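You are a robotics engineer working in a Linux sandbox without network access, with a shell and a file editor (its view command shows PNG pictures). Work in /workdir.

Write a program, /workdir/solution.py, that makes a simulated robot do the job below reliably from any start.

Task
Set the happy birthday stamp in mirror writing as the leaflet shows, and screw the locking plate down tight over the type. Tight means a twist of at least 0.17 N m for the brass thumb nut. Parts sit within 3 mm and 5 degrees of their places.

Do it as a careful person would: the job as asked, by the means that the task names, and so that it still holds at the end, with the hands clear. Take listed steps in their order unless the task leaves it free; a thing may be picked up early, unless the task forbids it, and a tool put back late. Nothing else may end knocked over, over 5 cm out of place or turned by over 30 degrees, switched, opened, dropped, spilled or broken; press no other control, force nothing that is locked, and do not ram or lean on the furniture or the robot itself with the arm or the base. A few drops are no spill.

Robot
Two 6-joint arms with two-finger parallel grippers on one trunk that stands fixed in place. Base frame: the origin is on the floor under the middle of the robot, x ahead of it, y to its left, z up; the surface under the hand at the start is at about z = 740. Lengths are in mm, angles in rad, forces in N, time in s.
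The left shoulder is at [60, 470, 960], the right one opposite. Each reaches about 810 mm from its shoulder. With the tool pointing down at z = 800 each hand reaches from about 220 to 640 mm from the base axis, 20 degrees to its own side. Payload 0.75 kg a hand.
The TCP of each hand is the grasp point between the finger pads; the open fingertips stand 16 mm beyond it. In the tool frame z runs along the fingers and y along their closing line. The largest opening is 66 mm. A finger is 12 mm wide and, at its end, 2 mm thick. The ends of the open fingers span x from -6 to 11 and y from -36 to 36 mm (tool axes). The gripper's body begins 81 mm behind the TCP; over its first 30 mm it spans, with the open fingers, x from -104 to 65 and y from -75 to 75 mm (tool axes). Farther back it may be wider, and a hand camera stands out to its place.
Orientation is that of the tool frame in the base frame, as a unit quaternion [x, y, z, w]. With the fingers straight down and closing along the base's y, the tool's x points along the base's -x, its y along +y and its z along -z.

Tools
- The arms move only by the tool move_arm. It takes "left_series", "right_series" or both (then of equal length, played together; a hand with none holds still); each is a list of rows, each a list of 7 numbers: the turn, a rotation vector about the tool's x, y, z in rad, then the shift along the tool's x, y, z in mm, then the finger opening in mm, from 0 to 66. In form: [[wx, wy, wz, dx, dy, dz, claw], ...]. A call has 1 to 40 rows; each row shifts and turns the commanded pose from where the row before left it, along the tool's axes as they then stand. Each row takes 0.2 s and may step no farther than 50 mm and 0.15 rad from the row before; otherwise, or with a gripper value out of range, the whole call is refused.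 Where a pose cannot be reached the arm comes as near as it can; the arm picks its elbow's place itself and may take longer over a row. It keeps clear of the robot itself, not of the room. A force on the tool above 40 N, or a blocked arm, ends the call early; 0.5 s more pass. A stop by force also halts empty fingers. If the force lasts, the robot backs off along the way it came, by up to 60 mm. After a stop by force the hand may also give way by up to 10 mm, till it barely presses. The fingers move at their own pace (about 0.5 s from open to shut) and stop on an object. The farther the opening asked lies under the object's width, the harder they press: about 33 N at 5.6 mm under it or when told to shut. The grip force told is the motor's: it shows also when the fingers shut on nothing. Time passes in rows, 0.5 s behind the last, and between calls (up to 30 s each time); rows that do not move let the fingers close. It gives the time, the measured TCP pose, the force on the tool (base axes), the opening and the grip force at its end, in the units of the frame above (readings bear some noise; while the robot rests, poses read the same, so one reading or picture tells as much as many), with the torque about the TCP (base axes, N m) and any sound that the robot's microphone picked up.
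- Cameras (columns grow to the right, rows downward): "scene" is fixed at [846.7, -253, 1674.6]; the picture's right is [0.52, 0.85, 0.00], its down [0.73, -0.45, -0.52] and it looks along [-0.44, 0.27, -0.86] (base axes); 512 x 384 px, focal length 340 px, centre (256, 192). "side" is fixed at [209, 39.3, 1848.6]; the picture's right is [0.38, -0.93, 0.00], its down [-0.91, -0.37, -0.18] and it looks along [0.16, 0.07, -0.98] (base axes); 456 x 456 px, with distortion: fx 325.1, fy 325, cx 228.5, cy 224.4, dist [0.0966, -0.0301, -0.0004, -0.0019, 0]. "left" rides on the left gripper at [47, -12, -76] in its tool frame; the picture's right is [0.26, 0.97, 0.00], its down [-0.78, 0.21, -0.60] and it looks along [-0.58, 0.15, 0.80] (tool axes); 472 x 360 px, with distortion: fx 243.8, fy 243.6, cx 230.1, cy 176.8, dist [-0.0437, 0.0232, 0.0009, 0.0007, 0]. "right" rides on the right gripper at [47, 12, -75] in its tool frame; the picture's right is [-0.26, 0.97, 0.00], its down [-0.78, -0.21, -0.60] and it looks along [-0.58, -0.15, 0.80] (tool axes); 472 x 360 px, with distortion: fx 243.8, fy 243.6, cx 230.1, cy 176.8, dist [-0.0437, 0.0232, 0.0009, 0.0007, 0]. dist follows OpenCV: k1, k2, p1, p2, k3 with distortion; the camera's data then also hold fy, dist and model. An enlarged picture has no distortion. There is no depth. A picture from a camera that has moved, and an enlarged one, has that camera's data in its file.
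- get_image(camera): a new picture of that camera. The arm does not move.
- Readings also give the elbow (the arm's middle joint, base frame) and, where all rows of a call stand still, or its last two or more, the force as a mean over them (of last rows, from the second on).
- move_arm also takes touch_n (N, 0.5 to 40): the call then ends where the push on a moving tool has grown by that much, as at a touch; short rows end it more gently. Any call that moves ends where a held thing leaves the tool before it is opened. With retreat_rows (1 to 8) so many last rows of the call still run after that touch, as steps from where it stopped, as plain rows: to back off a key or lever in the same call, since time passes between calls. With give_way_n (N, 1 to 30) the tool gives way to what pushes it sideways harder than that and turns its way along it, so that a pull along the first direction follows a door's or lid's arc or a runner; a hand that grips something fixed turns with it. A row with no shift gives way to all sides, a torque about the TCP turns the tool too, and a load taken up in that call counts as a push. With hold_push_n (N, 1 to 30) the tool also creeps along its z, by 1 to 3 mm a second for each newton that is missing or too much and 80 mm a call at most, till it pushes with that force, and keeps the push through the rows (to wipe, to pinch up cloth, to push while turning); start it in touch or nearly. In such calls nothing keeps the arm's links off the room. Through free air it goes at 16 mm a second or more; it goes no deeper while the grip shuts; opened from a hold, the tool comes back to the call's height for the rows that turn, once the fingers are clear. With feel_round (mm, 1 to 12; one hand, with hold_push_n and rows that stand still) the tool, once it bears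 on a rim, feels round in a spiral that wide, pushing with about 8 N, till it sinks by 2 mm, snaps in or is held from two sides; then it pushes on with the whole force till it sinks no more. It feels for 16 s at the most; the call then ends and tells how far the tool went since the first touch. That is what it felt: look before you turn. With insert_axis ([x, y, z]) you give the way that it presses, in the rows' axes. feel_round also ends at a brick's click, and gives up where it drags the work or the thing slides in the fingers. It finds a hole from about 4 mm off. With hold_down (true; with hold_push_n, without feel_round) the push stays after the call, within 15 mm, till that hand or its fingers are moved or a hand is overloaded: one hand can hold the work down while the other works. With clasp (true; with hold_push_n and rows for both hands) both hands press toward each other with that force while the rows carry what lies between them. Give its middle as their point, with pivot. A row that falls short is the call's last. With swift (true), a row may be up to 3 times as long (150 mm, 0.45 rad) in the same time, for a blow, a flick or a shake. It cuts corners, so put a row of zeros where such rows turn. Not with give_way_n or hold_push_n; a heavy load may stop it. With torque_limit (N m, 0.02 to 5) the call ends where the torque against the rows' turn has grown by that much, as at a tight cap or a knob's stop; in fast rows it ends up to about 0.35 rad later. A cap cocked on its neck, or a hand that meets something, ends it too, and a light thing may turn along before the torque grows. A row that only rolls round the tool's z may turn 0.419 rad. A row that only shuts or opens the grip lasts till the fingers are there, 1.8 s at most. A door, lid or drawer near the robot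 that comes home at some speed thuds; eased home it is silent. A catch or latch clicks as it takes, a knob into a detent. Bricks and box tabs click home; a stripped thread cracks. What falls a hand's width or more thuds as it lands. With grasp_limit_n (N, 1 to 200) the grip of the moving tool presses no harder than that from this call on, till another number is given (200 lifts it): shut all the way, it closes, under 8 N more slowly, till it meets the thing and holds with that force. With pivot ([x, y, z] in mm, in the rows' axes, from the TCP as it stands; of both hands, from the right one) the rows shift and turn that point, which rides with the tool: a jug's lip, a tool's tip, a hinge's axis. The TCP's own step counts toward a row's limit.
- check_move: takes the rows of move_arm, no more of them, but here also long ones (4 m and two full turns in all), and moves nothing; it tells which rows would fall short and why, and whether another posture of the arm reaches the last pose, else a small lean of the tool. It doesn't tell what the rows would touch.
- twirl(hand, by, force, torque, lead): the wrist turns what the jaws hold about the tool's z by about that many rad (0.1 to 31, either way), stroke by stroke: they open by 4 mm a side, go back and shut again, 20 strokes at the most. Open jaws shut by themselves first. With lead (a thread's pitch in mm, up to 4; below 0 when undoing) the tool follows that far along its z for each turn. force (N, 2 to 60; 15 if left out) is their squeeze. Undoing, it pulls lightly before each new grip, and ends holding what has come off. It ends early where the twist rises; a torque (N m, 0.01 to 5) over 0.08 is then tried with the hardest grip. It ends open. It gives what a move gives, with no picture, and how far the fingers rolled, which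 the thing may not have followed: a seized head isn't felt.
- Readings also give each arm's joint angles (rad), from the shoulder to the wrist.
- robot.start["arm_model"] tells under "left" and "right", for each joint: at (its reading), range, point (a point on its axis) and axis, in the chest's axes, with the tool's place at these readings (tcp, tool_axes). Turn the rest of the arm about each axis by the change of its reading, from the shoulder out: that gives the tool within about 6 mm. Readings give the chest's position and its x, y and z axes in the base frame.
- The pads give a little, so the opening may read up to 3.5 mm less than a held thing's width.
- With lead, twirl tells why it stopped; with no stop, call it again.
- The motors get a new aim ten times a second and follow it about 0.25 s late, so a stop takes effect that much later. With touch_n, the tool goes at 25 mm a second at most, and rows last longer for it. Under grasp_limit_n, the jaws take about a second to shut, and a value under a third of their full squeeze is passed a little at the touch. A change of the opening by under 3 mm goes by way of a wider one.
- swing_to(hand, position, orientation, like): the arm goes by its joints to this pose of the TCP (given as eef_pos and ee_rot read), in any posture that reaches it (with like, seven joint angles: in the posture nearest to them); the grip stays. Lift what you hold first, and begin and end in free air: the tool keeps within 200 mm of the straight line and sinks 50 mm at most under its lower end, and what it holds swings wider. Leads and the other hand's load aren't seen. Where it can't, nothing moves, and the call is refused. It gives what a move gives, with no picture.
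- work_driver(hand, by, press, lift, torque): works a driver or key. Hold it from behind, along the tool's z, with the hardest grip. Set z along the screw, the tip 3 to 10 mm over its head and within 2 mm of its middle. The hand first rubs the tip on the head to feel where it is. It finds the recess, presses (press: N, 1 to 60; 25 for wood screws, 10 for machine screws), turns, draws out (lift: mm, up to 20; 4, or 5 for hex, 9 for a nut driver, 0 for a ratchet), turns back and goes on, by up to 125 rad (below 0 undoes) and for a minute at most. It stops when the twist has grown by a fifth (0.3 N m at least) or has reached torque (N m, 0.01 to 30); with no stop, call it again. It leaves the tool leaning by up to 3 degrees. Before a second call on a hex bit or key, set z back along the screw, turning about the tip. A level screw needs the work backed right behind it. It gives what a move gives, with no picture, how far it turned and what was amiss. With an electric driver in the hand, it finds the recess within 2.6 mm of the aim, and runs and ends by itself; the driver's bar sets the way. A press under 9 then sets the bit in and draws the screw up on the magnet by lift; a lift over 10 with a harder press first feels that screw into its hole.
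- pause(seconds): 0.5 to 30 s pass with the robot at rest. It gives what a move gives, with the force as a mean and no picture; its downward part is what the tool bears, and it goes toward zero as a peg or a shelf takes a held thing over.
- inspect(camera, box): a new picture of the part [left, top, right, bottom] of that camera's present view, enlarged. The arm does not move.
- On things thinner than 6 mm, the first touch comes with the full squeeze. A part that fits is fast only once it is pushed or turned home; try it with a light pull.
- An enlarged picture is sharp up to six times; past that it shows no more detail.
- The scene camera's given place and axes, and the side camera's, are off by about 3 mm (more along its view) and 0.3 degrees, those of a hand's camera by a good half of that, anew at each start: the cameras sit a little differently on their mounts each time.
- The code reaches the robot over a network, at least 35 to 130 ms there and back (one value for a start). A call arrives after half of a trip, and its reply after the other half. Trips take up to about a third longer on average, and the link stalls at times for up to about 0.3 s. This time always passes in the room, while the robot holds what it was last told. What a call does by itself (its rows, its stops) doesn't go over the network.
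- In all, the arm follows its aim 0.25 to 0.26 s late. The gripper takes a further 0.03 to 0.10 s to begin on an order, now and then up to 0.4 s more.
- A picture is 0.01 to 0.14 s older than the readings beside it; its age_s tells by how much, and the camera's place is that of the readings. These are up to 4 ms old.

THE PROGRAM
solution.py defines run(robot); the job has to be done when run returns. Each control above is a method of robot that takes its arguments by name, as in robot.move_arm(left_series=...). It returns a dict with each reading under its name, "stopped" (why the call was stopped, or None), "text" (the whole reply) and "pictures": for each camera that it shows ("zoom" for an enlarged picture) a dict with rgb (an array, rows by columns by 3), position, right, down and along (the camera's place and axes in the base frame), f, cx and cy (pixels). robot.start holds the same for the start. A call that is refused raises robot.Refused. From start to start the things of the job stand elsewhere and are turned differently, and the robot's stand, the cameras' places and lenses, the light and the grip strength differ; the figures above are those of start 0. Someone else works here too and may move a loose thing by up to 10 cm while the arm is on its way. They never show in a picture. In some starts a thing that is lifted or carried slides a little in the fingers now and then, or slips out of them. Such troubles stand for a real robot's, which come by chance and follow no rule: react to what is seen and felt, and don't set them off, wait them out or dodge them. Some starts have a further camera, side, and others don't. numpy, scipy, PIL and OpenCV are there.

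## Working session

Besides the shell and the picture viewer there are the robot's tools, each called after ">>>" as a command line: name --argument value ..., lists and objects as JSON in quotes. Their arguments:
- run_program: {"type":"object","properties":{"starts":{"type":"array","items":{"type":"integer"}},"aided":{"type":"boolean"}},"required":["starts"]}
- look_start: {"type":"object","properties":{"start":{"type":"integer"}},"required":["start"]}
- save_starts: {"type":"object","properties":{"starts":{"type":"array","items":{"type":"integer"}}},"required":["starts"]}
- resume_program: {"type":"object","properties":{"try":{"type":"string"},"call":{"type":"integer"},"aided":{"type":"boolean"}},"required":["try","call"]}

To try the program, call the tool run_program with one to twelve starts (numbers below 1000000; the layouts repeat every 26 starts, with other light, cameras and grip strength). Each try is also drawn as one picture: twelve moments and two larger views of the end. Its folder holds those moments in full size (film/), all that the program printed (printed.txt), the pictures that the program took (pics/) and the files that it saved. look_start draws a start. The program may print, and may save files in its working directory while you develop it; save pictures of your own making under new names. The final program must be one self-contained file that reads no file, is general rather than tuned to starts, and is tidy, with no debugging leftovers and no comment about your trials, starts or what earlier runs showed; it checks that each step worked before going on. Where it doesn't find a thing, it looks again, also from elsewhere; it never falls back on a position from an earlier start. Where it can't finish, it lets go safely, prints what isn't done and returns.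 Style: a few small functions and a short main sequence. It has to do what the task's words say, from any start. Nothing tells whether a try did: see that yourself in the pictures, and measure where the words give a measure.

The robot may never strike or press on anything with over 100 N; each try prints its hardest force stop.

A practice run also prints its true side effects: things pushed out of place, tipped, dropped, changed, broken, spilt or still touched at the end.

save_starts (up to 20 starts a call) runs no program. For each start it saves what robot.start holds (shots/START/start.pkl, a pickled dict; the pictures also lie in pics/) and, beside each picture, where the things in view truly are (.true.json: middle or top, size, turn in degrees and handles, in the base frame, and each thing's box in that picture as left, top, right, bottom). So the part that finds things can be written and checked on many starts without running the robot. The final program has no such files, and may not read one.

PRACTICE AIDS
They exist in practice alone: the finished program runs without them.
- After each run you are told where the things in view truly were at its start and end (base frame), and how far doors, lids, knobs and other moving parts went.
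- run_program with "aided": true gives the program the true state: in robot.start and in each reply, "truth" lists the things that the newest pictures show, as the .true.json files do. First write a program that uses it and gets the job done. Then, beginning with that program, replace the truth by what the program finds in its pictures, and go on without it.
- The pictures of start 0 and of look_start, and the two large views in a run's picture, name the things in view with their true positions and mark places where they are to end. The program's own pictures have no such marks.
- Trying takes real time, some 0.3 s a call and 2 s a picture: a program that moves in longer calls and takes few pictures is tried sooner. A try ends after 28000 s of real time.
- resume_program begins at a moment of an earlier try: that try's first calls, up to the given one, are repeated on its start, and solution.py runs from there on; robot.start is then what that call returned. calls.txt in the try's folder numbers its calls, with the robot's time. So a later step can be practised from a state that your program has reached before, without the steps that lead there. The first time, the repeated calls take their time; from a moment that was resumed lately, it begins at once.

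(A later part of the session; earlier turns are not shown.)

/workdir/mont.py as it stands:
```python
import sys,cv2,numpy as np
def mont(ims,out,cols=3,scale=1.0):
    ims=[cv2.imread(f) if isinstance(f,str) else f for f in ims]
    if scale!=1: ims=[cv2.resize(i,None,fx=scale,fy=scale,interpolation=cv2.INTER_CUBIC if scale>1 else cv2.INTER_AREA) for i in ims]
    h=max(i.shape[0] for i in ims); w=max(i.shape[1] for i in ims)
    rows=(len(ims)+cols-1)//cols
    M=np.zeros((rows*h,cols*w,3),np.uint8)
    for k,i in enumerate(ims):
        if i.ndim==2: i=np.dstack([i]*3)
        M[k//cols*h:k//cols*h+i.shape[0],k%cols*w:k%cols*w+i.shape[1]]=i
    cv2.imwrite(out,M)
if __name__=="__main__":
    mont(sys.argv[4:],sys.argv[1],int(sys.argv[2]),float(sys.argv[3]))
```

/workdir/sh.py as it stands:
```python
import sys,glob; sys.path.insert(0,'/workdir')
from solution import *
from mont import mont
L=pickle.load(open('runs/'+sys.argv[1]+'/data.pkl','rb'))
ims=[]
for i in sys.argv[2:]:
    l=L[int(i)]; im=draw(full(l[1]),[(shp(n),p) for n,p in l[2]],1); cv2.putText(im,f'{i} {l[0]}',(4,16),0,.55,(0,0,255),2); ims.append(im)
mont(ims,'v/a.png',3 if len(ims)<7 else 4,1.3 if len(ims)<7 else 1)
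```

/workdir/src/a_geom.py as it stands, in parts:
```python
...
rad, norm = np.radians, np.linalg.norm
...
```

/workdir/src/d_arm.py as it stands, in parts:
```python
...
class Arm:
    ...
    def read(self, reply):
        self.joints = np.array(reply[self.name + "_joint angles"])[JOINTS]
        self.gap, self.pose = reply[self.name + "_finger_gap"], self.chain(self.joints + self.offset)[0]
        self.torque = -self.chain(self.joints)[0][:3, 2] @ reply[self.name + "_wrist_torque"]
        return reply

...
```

```bash
cd /workdir; python sh.py 039_start27 47 48 49 52 53 54 55 56 57 58 59 60; grep -n "" runs/039_start27/log.txt | sed -n 28,75p | sed -E 's/ +/ /g' | cut -c1-130
```

```text
28:[45 t266 c107] hover 0.62 [ 0.05 0.3 -0.6 -0.6 0.13 1.71]
29:[45 t268 c108] settle [-0.79 1.4 -0.76]
30:[45 t271 c112] held 0.63 [ 0.1 -0.1 1.24 0.66 -1.46 0.09] 13.90
31:[46 t271 c112] rest 0 1.14
32:[46 t277 c114] held 0.67 [-0.04 -0.11 -0.06 -0.2 0.03 0.02] 13.90
33:[46 t277 c114] rest 0 1.13
34:[46 t279 c115] put [ 1.93 -1.16 0.43 -0.01 -0.42 -0.25]
35:[47 t284 c119] hover 0.69 [ 1.75 -0.87 1.5 0.05 -0.31 0.1 ]
36:[47 t284 c119] plan A [414. -63. 766.] right 31.21 True tilt 39.69 310
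37:[48 t295 c122] hover 0.69 [ 0.69 1.96 -0.46 -0.67 0.37 -0.89]
38:[48 t297 c123] settle [0.78 1.35 1.74]
39:[48 t301 c127] held 0.60 [-7.28 0.21 -3. -0.08 8.99 0.12] 13.80
40:[49 t303 c128] resync 40 [ -1.75 -27.79 42. 12.33 -32.31 -17.15]
41:[49 t306 c131] held 0.60 [ 0.3 -0.34 0.51 -0.61 0.18 -0.01] 13.80
42:[49 t306 c131] holder 0.77 [-2.21 3.09 2.41 -0.16 0.33 0.08]
43:[49 t306 c131] load [ 3.9 0.3 47.51 0.26 0.99 -0.34]
44:[50 t308 c133] held 0.55 [-0.06 -0.04 -0.02 -0.13 0.22 -0.01] 13.80
45:[50 t308 c133] holder 0.70 [ 0.27 -1.73 -1.57 -0.32 0.27 0.04]
46:[50 t308 c133] load [ 0.56 2.83 18.57 1.03 1.1 0.03]
47:[51 t310 c135] held 0.56 [-0.02 -0.06 -0. -0.11 0.08 0.01] 13.80
48:[51 t310 c135] holder 0.71 [ 0.54 0.75 -0.9 -0.32 0.37 -0.1 ]
49:[51 t310 c135] load [ 0.64 1.05 14.64 0.36 0.77 -0.31]
50:[52 t311 c137] held 0.57 [-0. -0.08 -0. -0.14 0.02 0.02] 13.80
51:[52 t311 c137] holder 0.73 [-0.53 -0.91 0.27 -0.13 0.44 0.07]
52:[52 t311 c137] load [ 0.44 1.89 13.4 0.54 0.87 -0.47]
53:[53 t313 c138] resync 15 [ -2.22 -26.56 53. 8.01 -33.11 -11.61]
54:[53 t314 c140] held 0.57 [ 0. -0.06 0.01 -0.12 0. 0.05] 13.80
55:[53 t314 c140] holder 0.72 [-0.46 0.25 -0.71 -0.23 0.4 -0.09]
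56:[53 t314 c140] load [ 1.46 -0.52 10.63 0.07 0.35 -0.09]
57:[54 t318 c142] held 0.57 [-0.02 -0.01 0.03 -0.11 -0.05 -0.01] 13.80
58:[54 t318 c142] holder 0.71 [ 1.07 -0.25 -0.14 -0.18 0.35 -0.05]
59:[54 t318 c142] load [-2.75 0.19 3.17 0.65 1.21 -0.06]
60:[55 t321 c145] held 0.57 [ 0.02 -0.03 0.02 -0.07 0.09 0.04] 13.80
61:[55 t321 c145] holder 0.75 [-0.94 0.48 0.73 -0.33 0.46 0.29]
62:[55 t321 c145] load [ 2.26 -1.88 4.32 -0.31 0.21 -0.26]
63:[56 t326 c147] held 0.58 [ 0.02 0.02 0.02 -0.08 -0.03 0.06] 13.80
64:[56 t326 c147] holder 0.71 [ 0.8 1.31 0.47 -0.15 0.49 -0.13]
65:[56 t326 c147] load [0.67 0.86 3.47 0.91 0.79 0.33]
66:[57 t330 c149] held 0.60 [-0.14 0.07 0.04 -0.05 0.06 -0.01] 13.80
67:[57 t330 c149] holder 0.70 [ 0.01 -0.83 -0.37 -0.05 0.4 0.16]
68:[57 t330 c149] load [-1.44 0. 2.86 0.23 1.55 -0.37]
69:[58 t334 c152] holder 0.64 [ 1.76 0.31 -0.13 -0.22 0.01 0.01]
70:[59 t334 c152] SET A 0.49 [ 2.8 0.51 3.15 -1.1 0.85 0.61] 0.38 P
71:[59 t343 c155] holder 0.74 [-0.32 -0.54 0.82 -0.02 -0.03 -0.07]
72:[60 t343 c155] SET A 0.10 [-4.4 -0.01 -1.63 -0.36 -0.49 0.6 ] 0.34 Y
73:[60 t346 c156] resync 40 [ 2.19 17.61 -23.74 1.23 12.98 0.47]
74:[60 t348 c159] holder 0.73 [-0.38 -0.54 -0.8 -0.11 -0.14 -0.03]
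75:[61 t348 c159] SET P 0.28 [-0.24 0.75 -0.63 0.14 0.55 0.54] 0.29 flower
```

View /workdir/v/a.png

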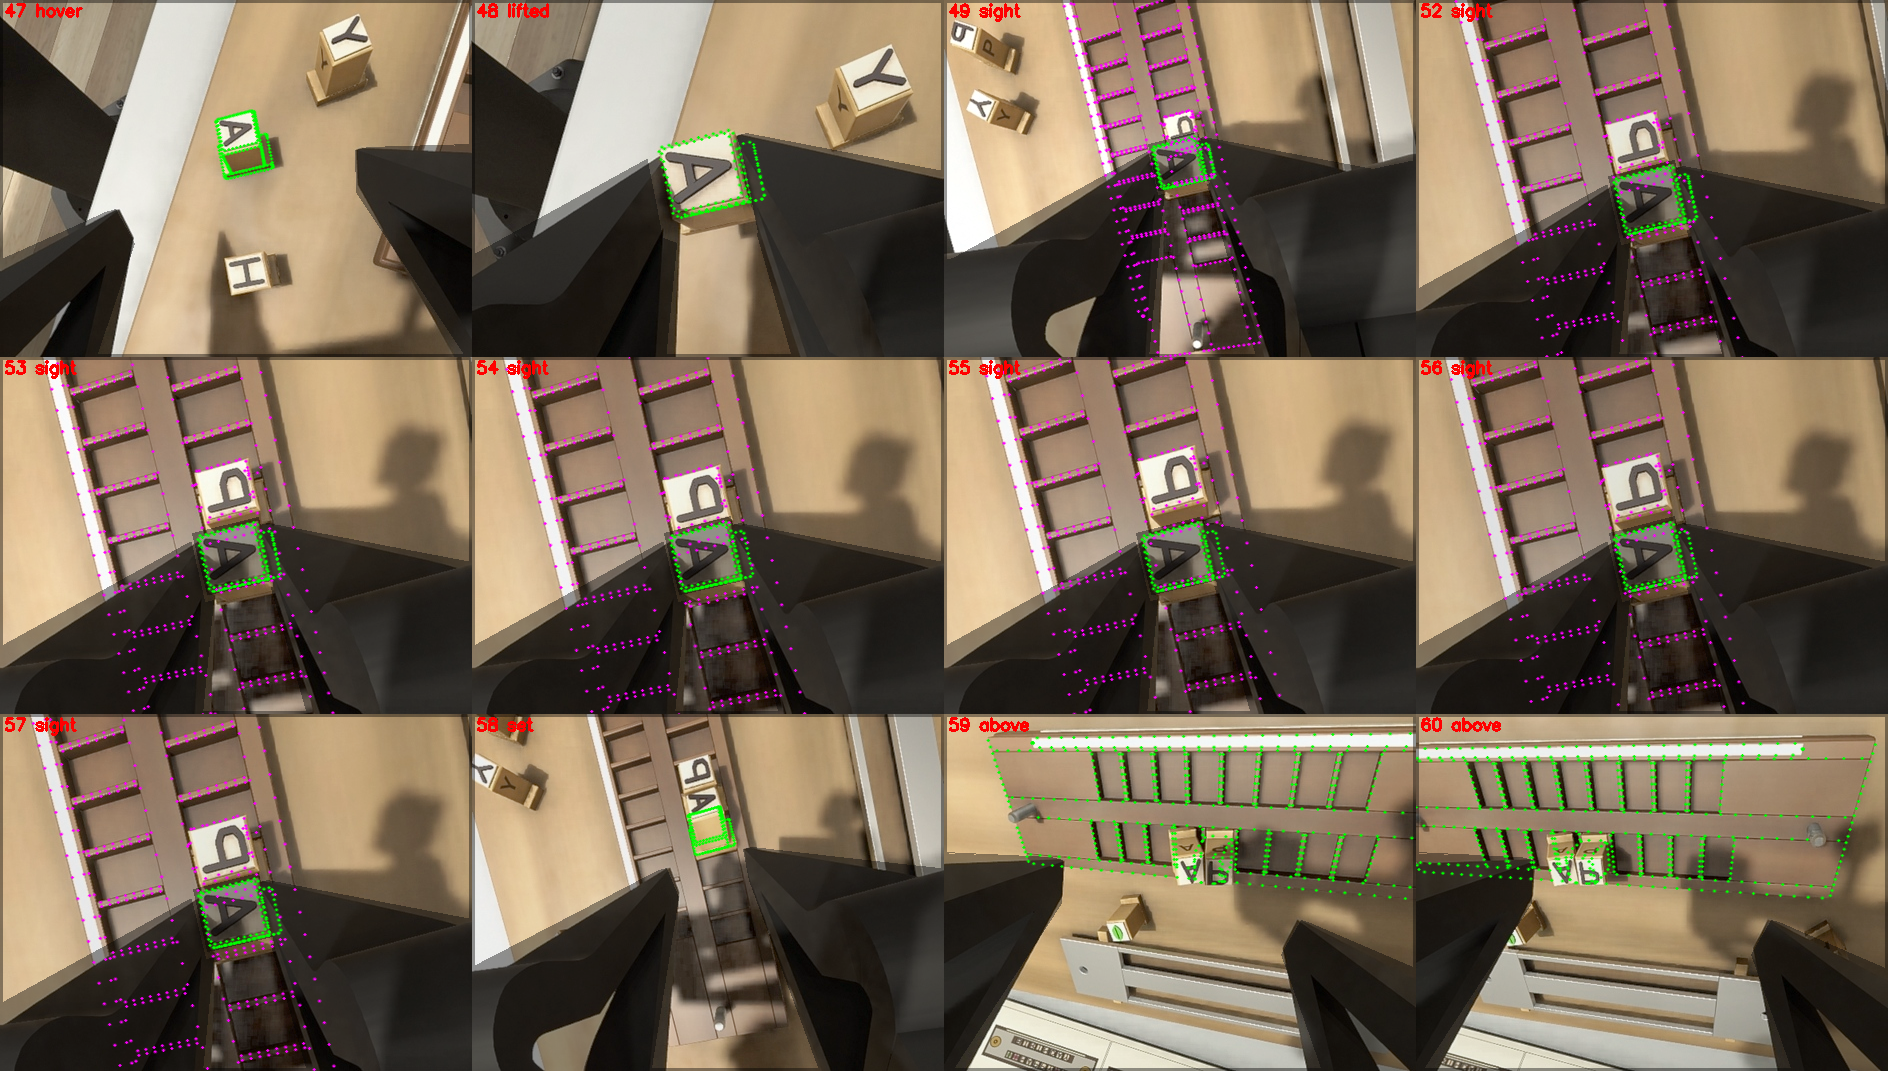

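```bash
cd /workdir; python - <<'E'
import re,glob,numpy as np
for f in sorted(glob.glob('runs/03[259]_start*/log.txt')):
    lines=open(f).read().split('\n'); plan=''; n=0
    for i,l in enumerate(lines):
        if ' plan ' in l: plan=l
        m=re.match(r'\[(\d+) .*held (\S+) \[(.*)\] (\S+)',l)
        if m:
            v=np.array(m[3].split(),float); n+=1
            if (np.linalg.norm(v[3:])>4 or np.linalg.norm(v[:3])>4) and 'nut' not in plan:
                nxt=[x for x in lines[i:i+60] if 'SET' in x or 'put' in x or 'GONE' in x][:1]
                print(f[5:-8],m[1],m[2],v,m[4],'|',re.sub(r'\[.*?\]','',plan).strip()[5:50],'|',re.sub(' +',' ',nxt[0])[:70] if nxt else '')
E
```

```text
032_start10 154 0.56 [ 1.23 -0.08  1.   -0.31 -4.99  0.54] 13.70 | Y  right 15.94 True tilt 20.82 295 | [159 t890 c453] SET Y 0.73 [ 0.12 0.37 -0.35 0.02 -0.93 0.58] 0.97 Y
032_start14 105 0.56 [ 0.51  0.19  2.99  0.16  6.74 -0.36] 13.70 | R  right 1.47 True tilt 8.72 387 | [110 t588 c293] SET R 0.66 [ 0.71 -0.34 1.4 0.15 -0.02 0.11] 0.91 R
032_start14 112 0.53 [-0.2   3.99 -2.51 14.03  0.39  0.09] 12.90 | None  right 17.18 False tilt 38.39 35 | [112 t611 c302] put [-1.77 -1.89 -3.37 0.07 0.06 -0.08]
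032_start2 193 0.75 [-6.600e-01 -6.000e-02 -1.100e-01  1.000e-02  1.012e+01 -4.800e-01] 58.70 | plate  left 4.80 True tilt 25.43 108 | [197 t1106 c570] SET plate 0.74 [ 1.92 0.52 -0.06 0.34 0.22 0.14] 0 No
032_start2 195 0.57 [-4.24  0.4   0.66 -0.06 -9.93  0.64] 58.50 | plate  left 4.80 True tilt 25.43 108 | [197 t1106 c570] SET plate 0.74 [ 1.92 0.52 -0.06 0.34 0.22 0.14] 0 No
032_start3 119 0.51 [ 5.59 -0.92  1.69 -0.56 -8.19 -0.12] 13.50 | B  right 1.93 True tilt 10.35 388 | [127 t680 c350] SET B 0.60 [ 1.02 0.16 1.31 0.27 -0.64 0.2 ] 0.91 B
032_start3 122 0.53 [-4.98  0.87 -0.57  0.63  6.64  0.17] 13.50 | B  right 1.93 True tilt 10.35 388 | [127 t680 c350] SET B 0.60 [ 1.02 0.16 1.31 0.27 -0.64 0.2 ] 0.91 B
032_start3 147 0.62 [-12.61  -0.21  -0.1    0.06  20.82   0.1 ] 14.40 | A  left 17.81 False tilt 50.16 311 | [148 t808 c426] put [ 2.04 2.46 -1.56 -0.05 0.14 0.06]
032_start3 148 0.60 [ 1.194e+01  6.000e-01  1.100e-01  5.400e-01 -2.081e+01  2.000e-02] 14.30 | A  left 17.81 False tilt 50.16 311 | [148 t808 c426] put [ 2.04 2.46 -1.56 -0.05 0.14 0.06]
032_start4 117 0.45 [-3.77  0.15 -1.86  0.04  0.32  0.01] 14.00 | R  right 9.69 True tilt 30.17 370 | [121 t676 c348] SET R 0.70 [ 1.02 0.22 1.22 0.54 0.89 -0.17] 0.87 R
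032_start7 58 0.59 [ 7.17  0.15  0.67 -0.16 -7.55 -1.05] 14.00 | flower  right 11.08 True tilt 10.04 265 | [63 t334 c154] SET flower 0.69 [-0.13 0.29 -0.06 0.15 -0.42 0.02] 0.83
035_start11 103 0.60 [ 4.39  0.37  0.33  0.3  -6.06 -0.49] 13.90 | T  left 19.80 False tilt 50.01 240 | [104 t582 c288] put [ 2.25 -1.63 0.46 0.01 -0.67 -0.17]
035_start7 150 0.51 [ 6.57  0.58 -0.7   0.76 -0.37 -0.49] 14.20 | Y  left 10.59 True tilt 29.87 250 | [155 t872 c431] SET Y 0.69 [-0.05 0.02 -0.07 -0.26 0.15 0.72] 0.80 Y
035_start8 84 0.52 [-0.96  0.71 -4.24  1.09  2.81 -0.09] 12.20 | H  right 17.90 False tilt 10.00 395 | [85 t566 c214] put [-0.63 1.89 -0.29 0.14 0.19 0.01]
035_start8 202 0.52 [-1.34 -0.24 -6.03 -0.07  2.09  0.1 ] 14.00 | I  right 1.88 True tilt 9.59 388 | [202 t1317 c549] put [-0.98 -0.68 0.54 -0.14 0.16 -0.08]
035_start8 221 0.54 [ 3.82 -0.38  0.59 -0.14 -8.34  0.2 ] 13.60 | H  left 18.86 False tilt 53.97 434 | [221 t1427 c611] put [ 2.75 0.43 -2.01 0.25 -0.76 0.16]
035_start9 131 0.52 [ 6.77 -1.47 -4.39 -0.25 -9.33  0.61] 14.00 | D  left 18.36 False tilt 50.23 434 | [132 t733 c360] put [ 0.12 -1.4 -3.7 0.35 -0.22 -0.18]
039_start14 109 0.51 [-0.58 -3.69 -0.9  -5.1   0.23 -1.45] 13.10 | None  right 17.15 False tilt 38.04 35 | [110 t622 c299] put [-1.71 1.12 0.23 -0.32 0.35 0.3 ]
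039_start14 131 0.55 [ 4.02 -0.47 -0.4  -0.08 -5.79 -0.05] 13.50 | D  left 1.90 True tilt 9.90 265 | [136 t744 c372] SET D 0.66 [-0.13 -0.03 -0.37 -0.74 0.55 0.18] 0.86 D
039_start14 140 0.55 [ 3.5  -0.06 -1.46  0.23 -7.08  0.4 ] 14.00 | A  left 1.51 True tilt 0.15 398 | [151 t816 c415] put [ 1.93 -1.52 0.49 -0.04 -0.37 -0.18]
039_start14 151 0.58 [-2.86 -0.46  0.68 -0.89  6.44  0.07] 14.00 | A  left 1.51 True tilt 0.15 398 | [151 t816 c415] put [ 1.93 -1.52 0.49 -0.04 -0.37 -0.18]
039_start2 55 0.55 [-8.48  0.8   3.37 -0.31 16.63  0.27] 13.90 | A  left 5.58 True tilt 10.00 406 | [67 t362 c161] put [ 3.79 1. -0.68 0.06 -0.59 0.4 ]
039_start2 61 0.59 [-1.28 -0.22 -2.07 -0.14  4.08 -0.13] 13.90 | A  left 5.58 True tilt 10.00 406 | [67 t362 c161] put [ 3.79 1. -0.68 0.06 -0.59 0.4 ]
039_start2 67 0.55 [ 10.43  -0.28  -1.73   0.76 -19.94  -0.33] 13.90 | A  left 5.58 True tilt 10.00 406 | [67 t362 c161] put [ 3.79 1. -0.68 0.06 -0.59 0.4 ]
039_start27 48 0.60 [-7.28  0.21 -3.   -0.08  8.99  0.12] 13.80 | A  right 31.21 True tilt 39.69 310 | [59 t334 c152] SET A 0.49 [ 2.8 0.51 3.15 -1.1 0.85 0.61] 0.38 P
039_start27 160 0.60 [-3.97 -0.24  2.43 -0.81 10.8  -0.09] 14.20 | A  left 2.22 True tilt 1.19 397 | [165 t1010 c443] SET A 0.71 [-0.16 0.18 -0.39 -0.26 -0.07 0.2 ] 0.96 A
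039_start27 432 0.65 [  7.29  -0.02   2.02   0.23 -15.49   0.28] 13.80 | flower  left 10.39 True tilt 10.60 283 | [439 t2122 c1232] put [-1.2 -0.04 -1.36 -0.29 0.28 -0.2 ]
039_start27 438 0.56 [-8.37 -0.2   2.9  -0.32 21.14 -0.05] 14.10 | flower  left 10.39 True tilt 10.60 283 | [439 t2122 c1232] put [-1.2 -0.04 -1.36 -0.29 0.28 -0.2 ]
039_start27 443 0.70 [  3.69   0.13   2.66   0.04 -10.65   0.03] 13.80 | flower  left 5.31 True tilt 10.05 389 | [455 t2173 c1273] put [-2.71 -0.03 0.05 -0.43 0.23 -0.06]
039_start27 463 0.63 [-1.66  0.07  1.57  0.    5.86  0.14] 14.20 | flower  left 5.31 True tilt 10.67 389 | [471 t2222 c1314] put [-1.68 -0.38 -1.64 -0.05 0.29 0.17]
039_start27 468 0.65 [-3.07 -0.08  1.38 -0.4  10.24 -0.06] 14.20 | flower  left 5.31 True tilt 10.67 389 | [471 t2222 c1314] put [-1.68 -0.38 -1.64 -0.05 0.29 0.17]
039_start36 108 0.51 [-2.21 -0.25 -3.7  -0.17  2.07 -0.13] 13.70 | T  right 17.09 False tilt 50.61 311 | [109 t637 c301] put [-1.47 1.59 -0.71 0.14 0.51 0.11]
039_start38 83 0.55 [ 2.63 -0.42 -0.12 -0.75 -4.53  0.21] 13.70 | Y  right 1.92 True tilt 0.37 274 | [94 t563 c260] put [ 1.57 0.19 -1.25 0.04 0.04 -0.16]
039_start38 96 0.50 [ 2.75  0.03 -3.14  0.52  0.24 -0.1 ] 14.10 | Y  right 2.28 True tilt 0.14 274 | [101 t590 c281] SET Y 0.66 [-1.09 0.73 2.55 -0.68 -0.42 0.09] 0.90 Y
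039_start39 86 0.54 [ 2.05 -0.26  1.24 -0.3  -4.12 -0.51] 13.60 | A  right 2.96 True tilt 8.86 388 | [98 t685 c265] put [-1.56 -0.93 -0.61 0.21 -0.14 0.27]
039_start39 134 0.64 [-4.3  -0.24  1.79 -0.74 10.6   0.5 ] 13.90 | A  left 6.01 True tilt 10.89 266 | [146 t820 c389] put [-0.65 -1.55 -0.37 0.1 0.06 -0.18]
039_start39 538 0.55 [-0.16  0.45  1.35 -0.28 -4.1  -0.75] 13.80 | H  right 1.47 True tilt 8.94 264 | [552 t1925 c1425] put [ 0.23 0.1 -0.2 -0.31 -0.07 0.28]
039_start41 121 0.64 [-0.66 -0.45 -4.78 -0.26  0.5  -0.12] 14.00 | B  right 9.93 False tilt 9.72 405 | [122 t718 c327] put [ 0.82 1.17 1.02 0.18 -0.02 -0.08]
039_start43 52 0.58 [ 0.88  0.47 -0.67  0.   -4.01 -0.03] 13.70 | H  right 8.90 True tilt 30.01 247 | [57 t331 c137] SET H 0.74 [ 0.71 0.23 0.54 0.21 0.56 -0.32] 0.78 H
039_start44 71 0.55 [ 4.1  -0.36  1.52  0.34 -3.42 -0.26] 13.70 | P  left 12.79 True tilt 30.79 250 | [76 t451 c201] SET P 0.72 [-0.53 0.5 0.85 0.22 -0.49 0.71] 0.83 P
039_start44 179 0.72 [-0.59 -0.03 -0.11  0.14  9.34 -0.5 ] 58.30 | plate  left 6.00 True tilt 25.37 108 | [191 t1094 c557] SET plate 0.77 [ 0.32 -0.63 0.88 -0.02 -0.45 0.05] 0 
```

```bash
cd /workdir; python - <<'E'
import re,glob,numpy as np
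A=[]
for f in sorted(glob.glob('runs/03[259]_start*/log.txt')):
    for l in open(f):
        m=re.match(r'\[(\d+) .*SET (\S+) (\S+) \[(.*)\] (\S+) (\S+)',l)
        if m and m[2]!='plate':
            v=np.array(m[4].split(),float); A.append(v)
            if np.linalg.norm(v[:3])>2.9 or np.linalg.norm(v[3:])>3.5 or float(m[5])<.62 or m[6]!=m[2]: print(f[5:-8],re.sub(' +',' ',l.strip()))
A=np.array(A); print(len(A),np.percentile(abs(A),[50,90,99],axis=0).round(2))
E
tail -42 runs/039_start2/log.txt | sed -E 's/ +/ /g' | cut -c1-120
```

```text
032_start10 [160 t900 c456] SET H 0.66 [-0.73 0.12 2.99 1.16 0.3 -0.18] 0.96 H
032_start10 [161 t914 c460] SET B 0.65 [-0.31 0.32 3.09 0.73 0.32 -0.23] 0.96 B
032_start14 [153 t814 c413] SET T 0.67 [ 0.91 0.35 2.84 0.15 -0.12 0.29] 0.94 T
032_start14 [234 t1150 c635] SET leaf 0.55 [ 0.03 0.36 -0.29 -0.18 0.29 -0.08] 0.70 T
032_start14 [235 t1156 c637] SET leaf 0.51 [-0.75 -0.68 0.2 -0.19 3.03 0.08] 0.70 T
032_start17 [119 t618 c301] SET B 0.56 [ 0.49 0.03 1.07 -0.09 -1.09 0.43] 0.42 B
032_start3 [165 t904 c478] SET H 0.68 [-0.91 0.65 2.7 0.23 0.08 0.04] 0.96 H
032_start7 [159 t865 c442] SET R 0.71 [ 0.08 0.79 3.19 0.37 0.79 -0.13] 0.95 R
035_start14 [130 t691 c348] SET B 0.65 [ 1.67 0.12 2.66 1. 0.26 -0.03] 0.92 B
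035_start14 [158 t854 c433] SET P 0.71 [-0.89 -0.65 3.13 0.9 -0.92 0.23] 0.94 P
035_start8 [64 t364 c156] SET flower 0.62 [-1.48 0.42 4.31 -0.25 -0.32 -0.52] 0.86 flower
039_start14 [168 t914 c470] SET P 0.70 [-0.13 -0.62 2.85 0.81 -0.97 0.13] 0.94 P
039_start14 [169 t927 c473] SET T 0.67 [ 0.37 0.43 2.91 -0.07 0.23 0.22] 0.94 T
039_start27 [59 t334 c152] SET A 0.49 [ 2.8 0.51 3.15 -1.1 0.85 0.61] 0.38 P
039_start27 [60 t343 c155] SET A 0.10 [-4.4 -0.01 -1.63 -0.36 -0.49 0.6 ] 0.34 Y
039_start27 [61 t348 c159] SET P 0.28 [-0.24 0.75 -0.63 0.14 0.55 0.54] 0.29 flower
039_start27 [62 t351 c161] SET P 0.49 [-3.23 0.48 0.01 -0.26 -1.48 1.45] 0.55 B
039_start29 [105 t582 c292] SET T 0.71 [-1.36 0.17 3.29 0.85 1.19 -0.4 ] 0.93 T
039_start29 [166 t912 c483] SET A 0.72 [-0.44 0.33 2.87 0.58 0.67 -0.05] 0.95 A
039_start36 [164 t926 c457] SET flower 0.36 [-0.12 1.36 2.16 -0.37 -0.93 -0.42] 0.28 H
039_start37 [120 t635 c322] SET I 0.63 [-1.06 -0.29 2.7 -1.34 -0.35 0.9 ] 0.92 I
039_start38 [72 t448 c199] SET leaf 0.63 [ 1.72 0.44 3.17 0.89 0.67 -0.02] 0.81 leaf
039_start38 [144 t818 c404] SET B 0.65 [ 1.3 0.25 4.02 1.42 0.66 -0.76] 0.89 B
039_start38 [171 t949 c475] SET T 0.66 [ 1. -0.03 2.92 0.39 -1.38 0.29] 0.95 T
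039_start39 [58 t365 c155] SET A 0.64 [ 1.71 -0.52 3.94 0.86 -1.14 0.21] 0.88 A
039_start39 [59 t368 c157] SET A 0.63 [ 0.95 -0.53 3.16 0.93 0.3 0.67] 0.86 A
039_start43 [121 t628 c306] SET B 0.55 [-0.78 -0.23 0.63 0.37 1.09 -0.46] 0.50 B
1010 [[0.28 0.2  0.7  0.32 0.33 0.29]
 [0.87 0.48 1.8  0.77 0.93 0.84]
 [1.57 0.69 2.98 1.42 2.36 1.37]]
[232 t1362 c711] holder 0.52 [-0.15 -0.59 0.03 0.08 0.3 -0.14]
[233 t1362 c711] nut 0.57 [-110.3 0.05 24.73 -0.1 0.53 0.14] [ 1.67 0.49 17.54]
[233 t1370 c714] twist left 1 23.60 23.60 1.30 0.18 False
[233 t1372 c716] holder 0.47 [-0.1 1.73 -0.04 -0.06 0.02 -0.31]
[234 t1372 c716] nut 0.59 [-110.78 0.24 24.05 0.85 -0.78 0.31] [-0.02 -2.52 18.76]
[234 t1380 c719] twist left 2 23.50 23.60 1.31 0.23 False
[234 t1382 c721] holder 0.44 [-0.28 0.74 0.22 0.25 0.29 -1.02]
[235 t1382 c721] nut 0.60 [-110.42 -0.53 23.82 0.73 -0.6 1.03] [-0.59 -0.7 18.29]
[235 t1391 c724] stopped stopped in row 14 (left hand): the torque grew by the amount asked; the commanded pose is now t
[235 t1392 c726] twist left 3 23.80 23.00 1.27 -0.07 True
[235 t1394 c728] holder 0.63 [ 1.99 1.43 -0.55 -0.06 0.11 -0.01]
[236 t1394 c728] nut 0.60 [111.43 -0.1 21.85 -0.43 0.58 -0. ] [-4.91 -5.98 21.06]
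[236 t1399 c731] settle [ 0.22 1.97 -1.58]
[236 t1400 c733] holder 0.62 [-0.44 0.99 -0.09 0.02 0.2 0.47]
[237 t1400 c733] nut 0.58 [111.09 -0.24 21.85 -0.46 0.85 -0.47] [ 0.98 3.27 20.09]
[237 t1407 c736] stopped stopped in row 14 (right hand): the torque grew by the amount asked; the commanded pose is now 
[237 t1409 c738] twist right 0 23.60 0.30 1.15 -0.06 True
[237 t1410 c740] holder 0.50 [ 3.25 -8.91 0.12 -0.08 -0.35 -1.9 ]
[238 t1410 c740] nut 0.58 [-111.12 0.27 23.72 0.6 -0.42 1.88] [-1.67 -6.63 19.12]
[238 t1416 c743] settle [-0.64 0.31 0.57]
[238 t1416 c744] holder 0.50 [-0.53 0.46 0.1 -0.01 -0.08 -0.21]
[239 t1416 c744] nut 0.59 [-110.68 -0.02 23.85 0.54 -0.52 0.22] [-0.28 -0.18 18.2 ]
[239 t1424 c747] twist left 0 23.30 23.30 1.28 0.17 False
[239 t1425 c749] holder 0.53 [-0.06 0.21 0.41 0.03 0.25 -0.2 ]
[240 t1425 c749] nut 0.56 [-110.36 -0. 24.22 -0.38 0.09 0.21] [ 0.81 0.61 17.95]
[240 t1432 c752] stopped stopped in row 8 (left hand): the torque grew by the amount asked; the commanded pose is now th
[240 t1433 c754] twist left 1 23.50 22.90 0.61 0.04 True
[240 t1435 c756] holder 0.29 [-0.58 7.87 0.27 -0. -0.25 0.37]
[241 t1435 c756] nut 0.11 [105.9 4.85 22.98 0.08 0.03 -0. ] [ 5.43 -8.25 20.61]
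[241 t1439 c759] holder 0.31 [-0.76 10.16 0.46 0.12 -0.19 -0.93]
[242 t1439 c759] nut 0.16 [110.45 3.53 27.12 -0.15 -0.3 0. ] [-1.69 6.04 25.98]
[242 t1443 c762] holder 0.28 [-1.28 5.14 0.17 0.03 -0.18 1.27]
[243 t1443 c762] nut 0.15 [108.65 -2.32 18.19 0.21 -0.2 0.01] [ 3.74 2.19 41.46]
[243 t1446 c765] holder 0.27 [ 0.34 -0.78 -0.19 0.1 0.17 4.74]
[244 t1446 c765] nut 0.12 [109.79 -8.11 18.21 0.05 -0.09 0. ] [ 8.53 0.27 37.71]
[244 t1450 c768] holder 0.31 [-0.01 2.09 -0.01 0.08 -0.47 3.1 ]
[245 t1450 c768] nut 0.15 [113.47 -9.15 18.35 0.16 0.11 -0. ] [ 7.12 -7.29 42.37]
[245 t1454 c771] holder 0.27 [-0.62 10.65 0.59 0.17 -0.15 -0.75]
[246 t1454 c771] nut 0.11 [112.3 -9.96 16.6 -0.29 0.06 -0. ] [ 7.52 -4.42 42.51]
[246 t1457 c774] holder 0.30 [-1.56 10.72 0.68 0.17 -0.36 -0.93]
[247 t1457 c774] nut 0.14 [110.4 -6.39 19.08 0.09 -0.12 -0. ] [ 4.24 -1.13 40.55]
[247 t1461 c776] GAVEUP a nut is not to be seen on its stud
```

```bash
cd /workdir; python - <<'E'
import re,glob,numpy as np
for f in sorted(glob.glob('runs/039_start*/log.txt')):
    t=open(f).read(); t=t[t.rindex('CHECKPOINT'):]
    if 'twist' not in t: continue
    out=[]; drift=np.zeros(3)
    for l in t.split('\n'):
        m=re.match(r'.* nut (\S+) \[(.*)\] \[(.*)\]',l)
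        if m: nut=np.array(m[3].split(),float)
        m=re.match(r'.*twist (\S)\S+ (\d+) (\S+) (\S+) (\S+) (\S+) (\S+)',l)
        if m: out.append(f"{m[1]}{float(m[5]):.1f}{'*' if m[7]=='True' else ''}"+(f"<gap {m[4]} {nut.round()}>" if float(m[4])<22.7 else ''))
        if 'probe' in l: out.append(re.sub(r'np.\w+','',l.split('probe')[1]))
    print(f[9:-8],' '.join(out))
E
```

```text
start14 r0.5* l1.3 l1.3 l1.3 l0.3* r0.1* l0.5* r0.1* l0.2* r0.1* l0.2*  right [23, 31, 25, 26, 9, 13, 22]  left [20, 19, 20, 19, 12, 20, 20]
start2 r0.8* l1.3 l1.3 l1.3 l1.3* r1.1*<gap 0.30 [ 1.  3. 20.]> l1.3 l0.6*
start29 r0.1* l1.3 l1.3 l0.9* r0.1* l0.1* r0.1* l0.1*  right [24, 22, 24, 22, 23, 32, 35]  left [15, 20, 29, 31, 33, 33, 30]
start36 r1.3 r1.3 r0.5* l0.2* r0.1* l0.2* r0.1*  right [24, 25, 28, 29, 31, 29, 31]  left [15, 14, 13, 8, 20, 20, 22]
start37 r1.3 r0.7* l0.3* r0.2* l0.1* r0.2*  right [22, 13, 11, 15, 20, 16, 36]  left [23, 19, 29, 29, 38, 33, 33]
start38 r1.3 r1.3 r1.3 r1.3 r1.3 r1.3 r1.3 r1.3 r1.3 r1.3 r1.3 r1.3 r1.3 r1.3 l0.7* r1.3 r1.3 r1.3 r1.3 r1.3 r1.3 r1.3 r1.3 r1.3 r1.3 r0.3* l0.1* r0.2* l0.1* r0.1*  right [14, 16, 20, 9, 23, 21, 31]  left [26, 29, 29, 23, 28, 27, 19]
start41 r1.3 r1.3 r1.3 r0.2* l0.3* r0.3* l0.3* r0.4*  right [17, 19, 27, 24, 21, 28, 27]  left [32, 23, 24, 22, 25, 24, 19]
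start43 r0.2* l1.3 l1.3 l1.3* r0.2* l0.2* r0.2* l0.2*  right [18, 17, 19, 17, 32, 36, 34]  left [13, 26, 24, 29, 30, 30, 33]
start44 r0.1* l1.3 l1.3 l1.3 l1.2* r0.1* l0.1* r0.2* l0.1*  right [18, 15, 13, 17, 29, 31, 35]  left [12, 15, 11, 15, 26, 25, 29]
start5 r0.1* l1.3 l1.3 l1.3 l0.4* r0.1* l0.2* r0.1* l0.2*  right [32, 23, 29, 28, 28, 21, 26]  left [16, 23, 24, 18, 21, 24, 19]
```

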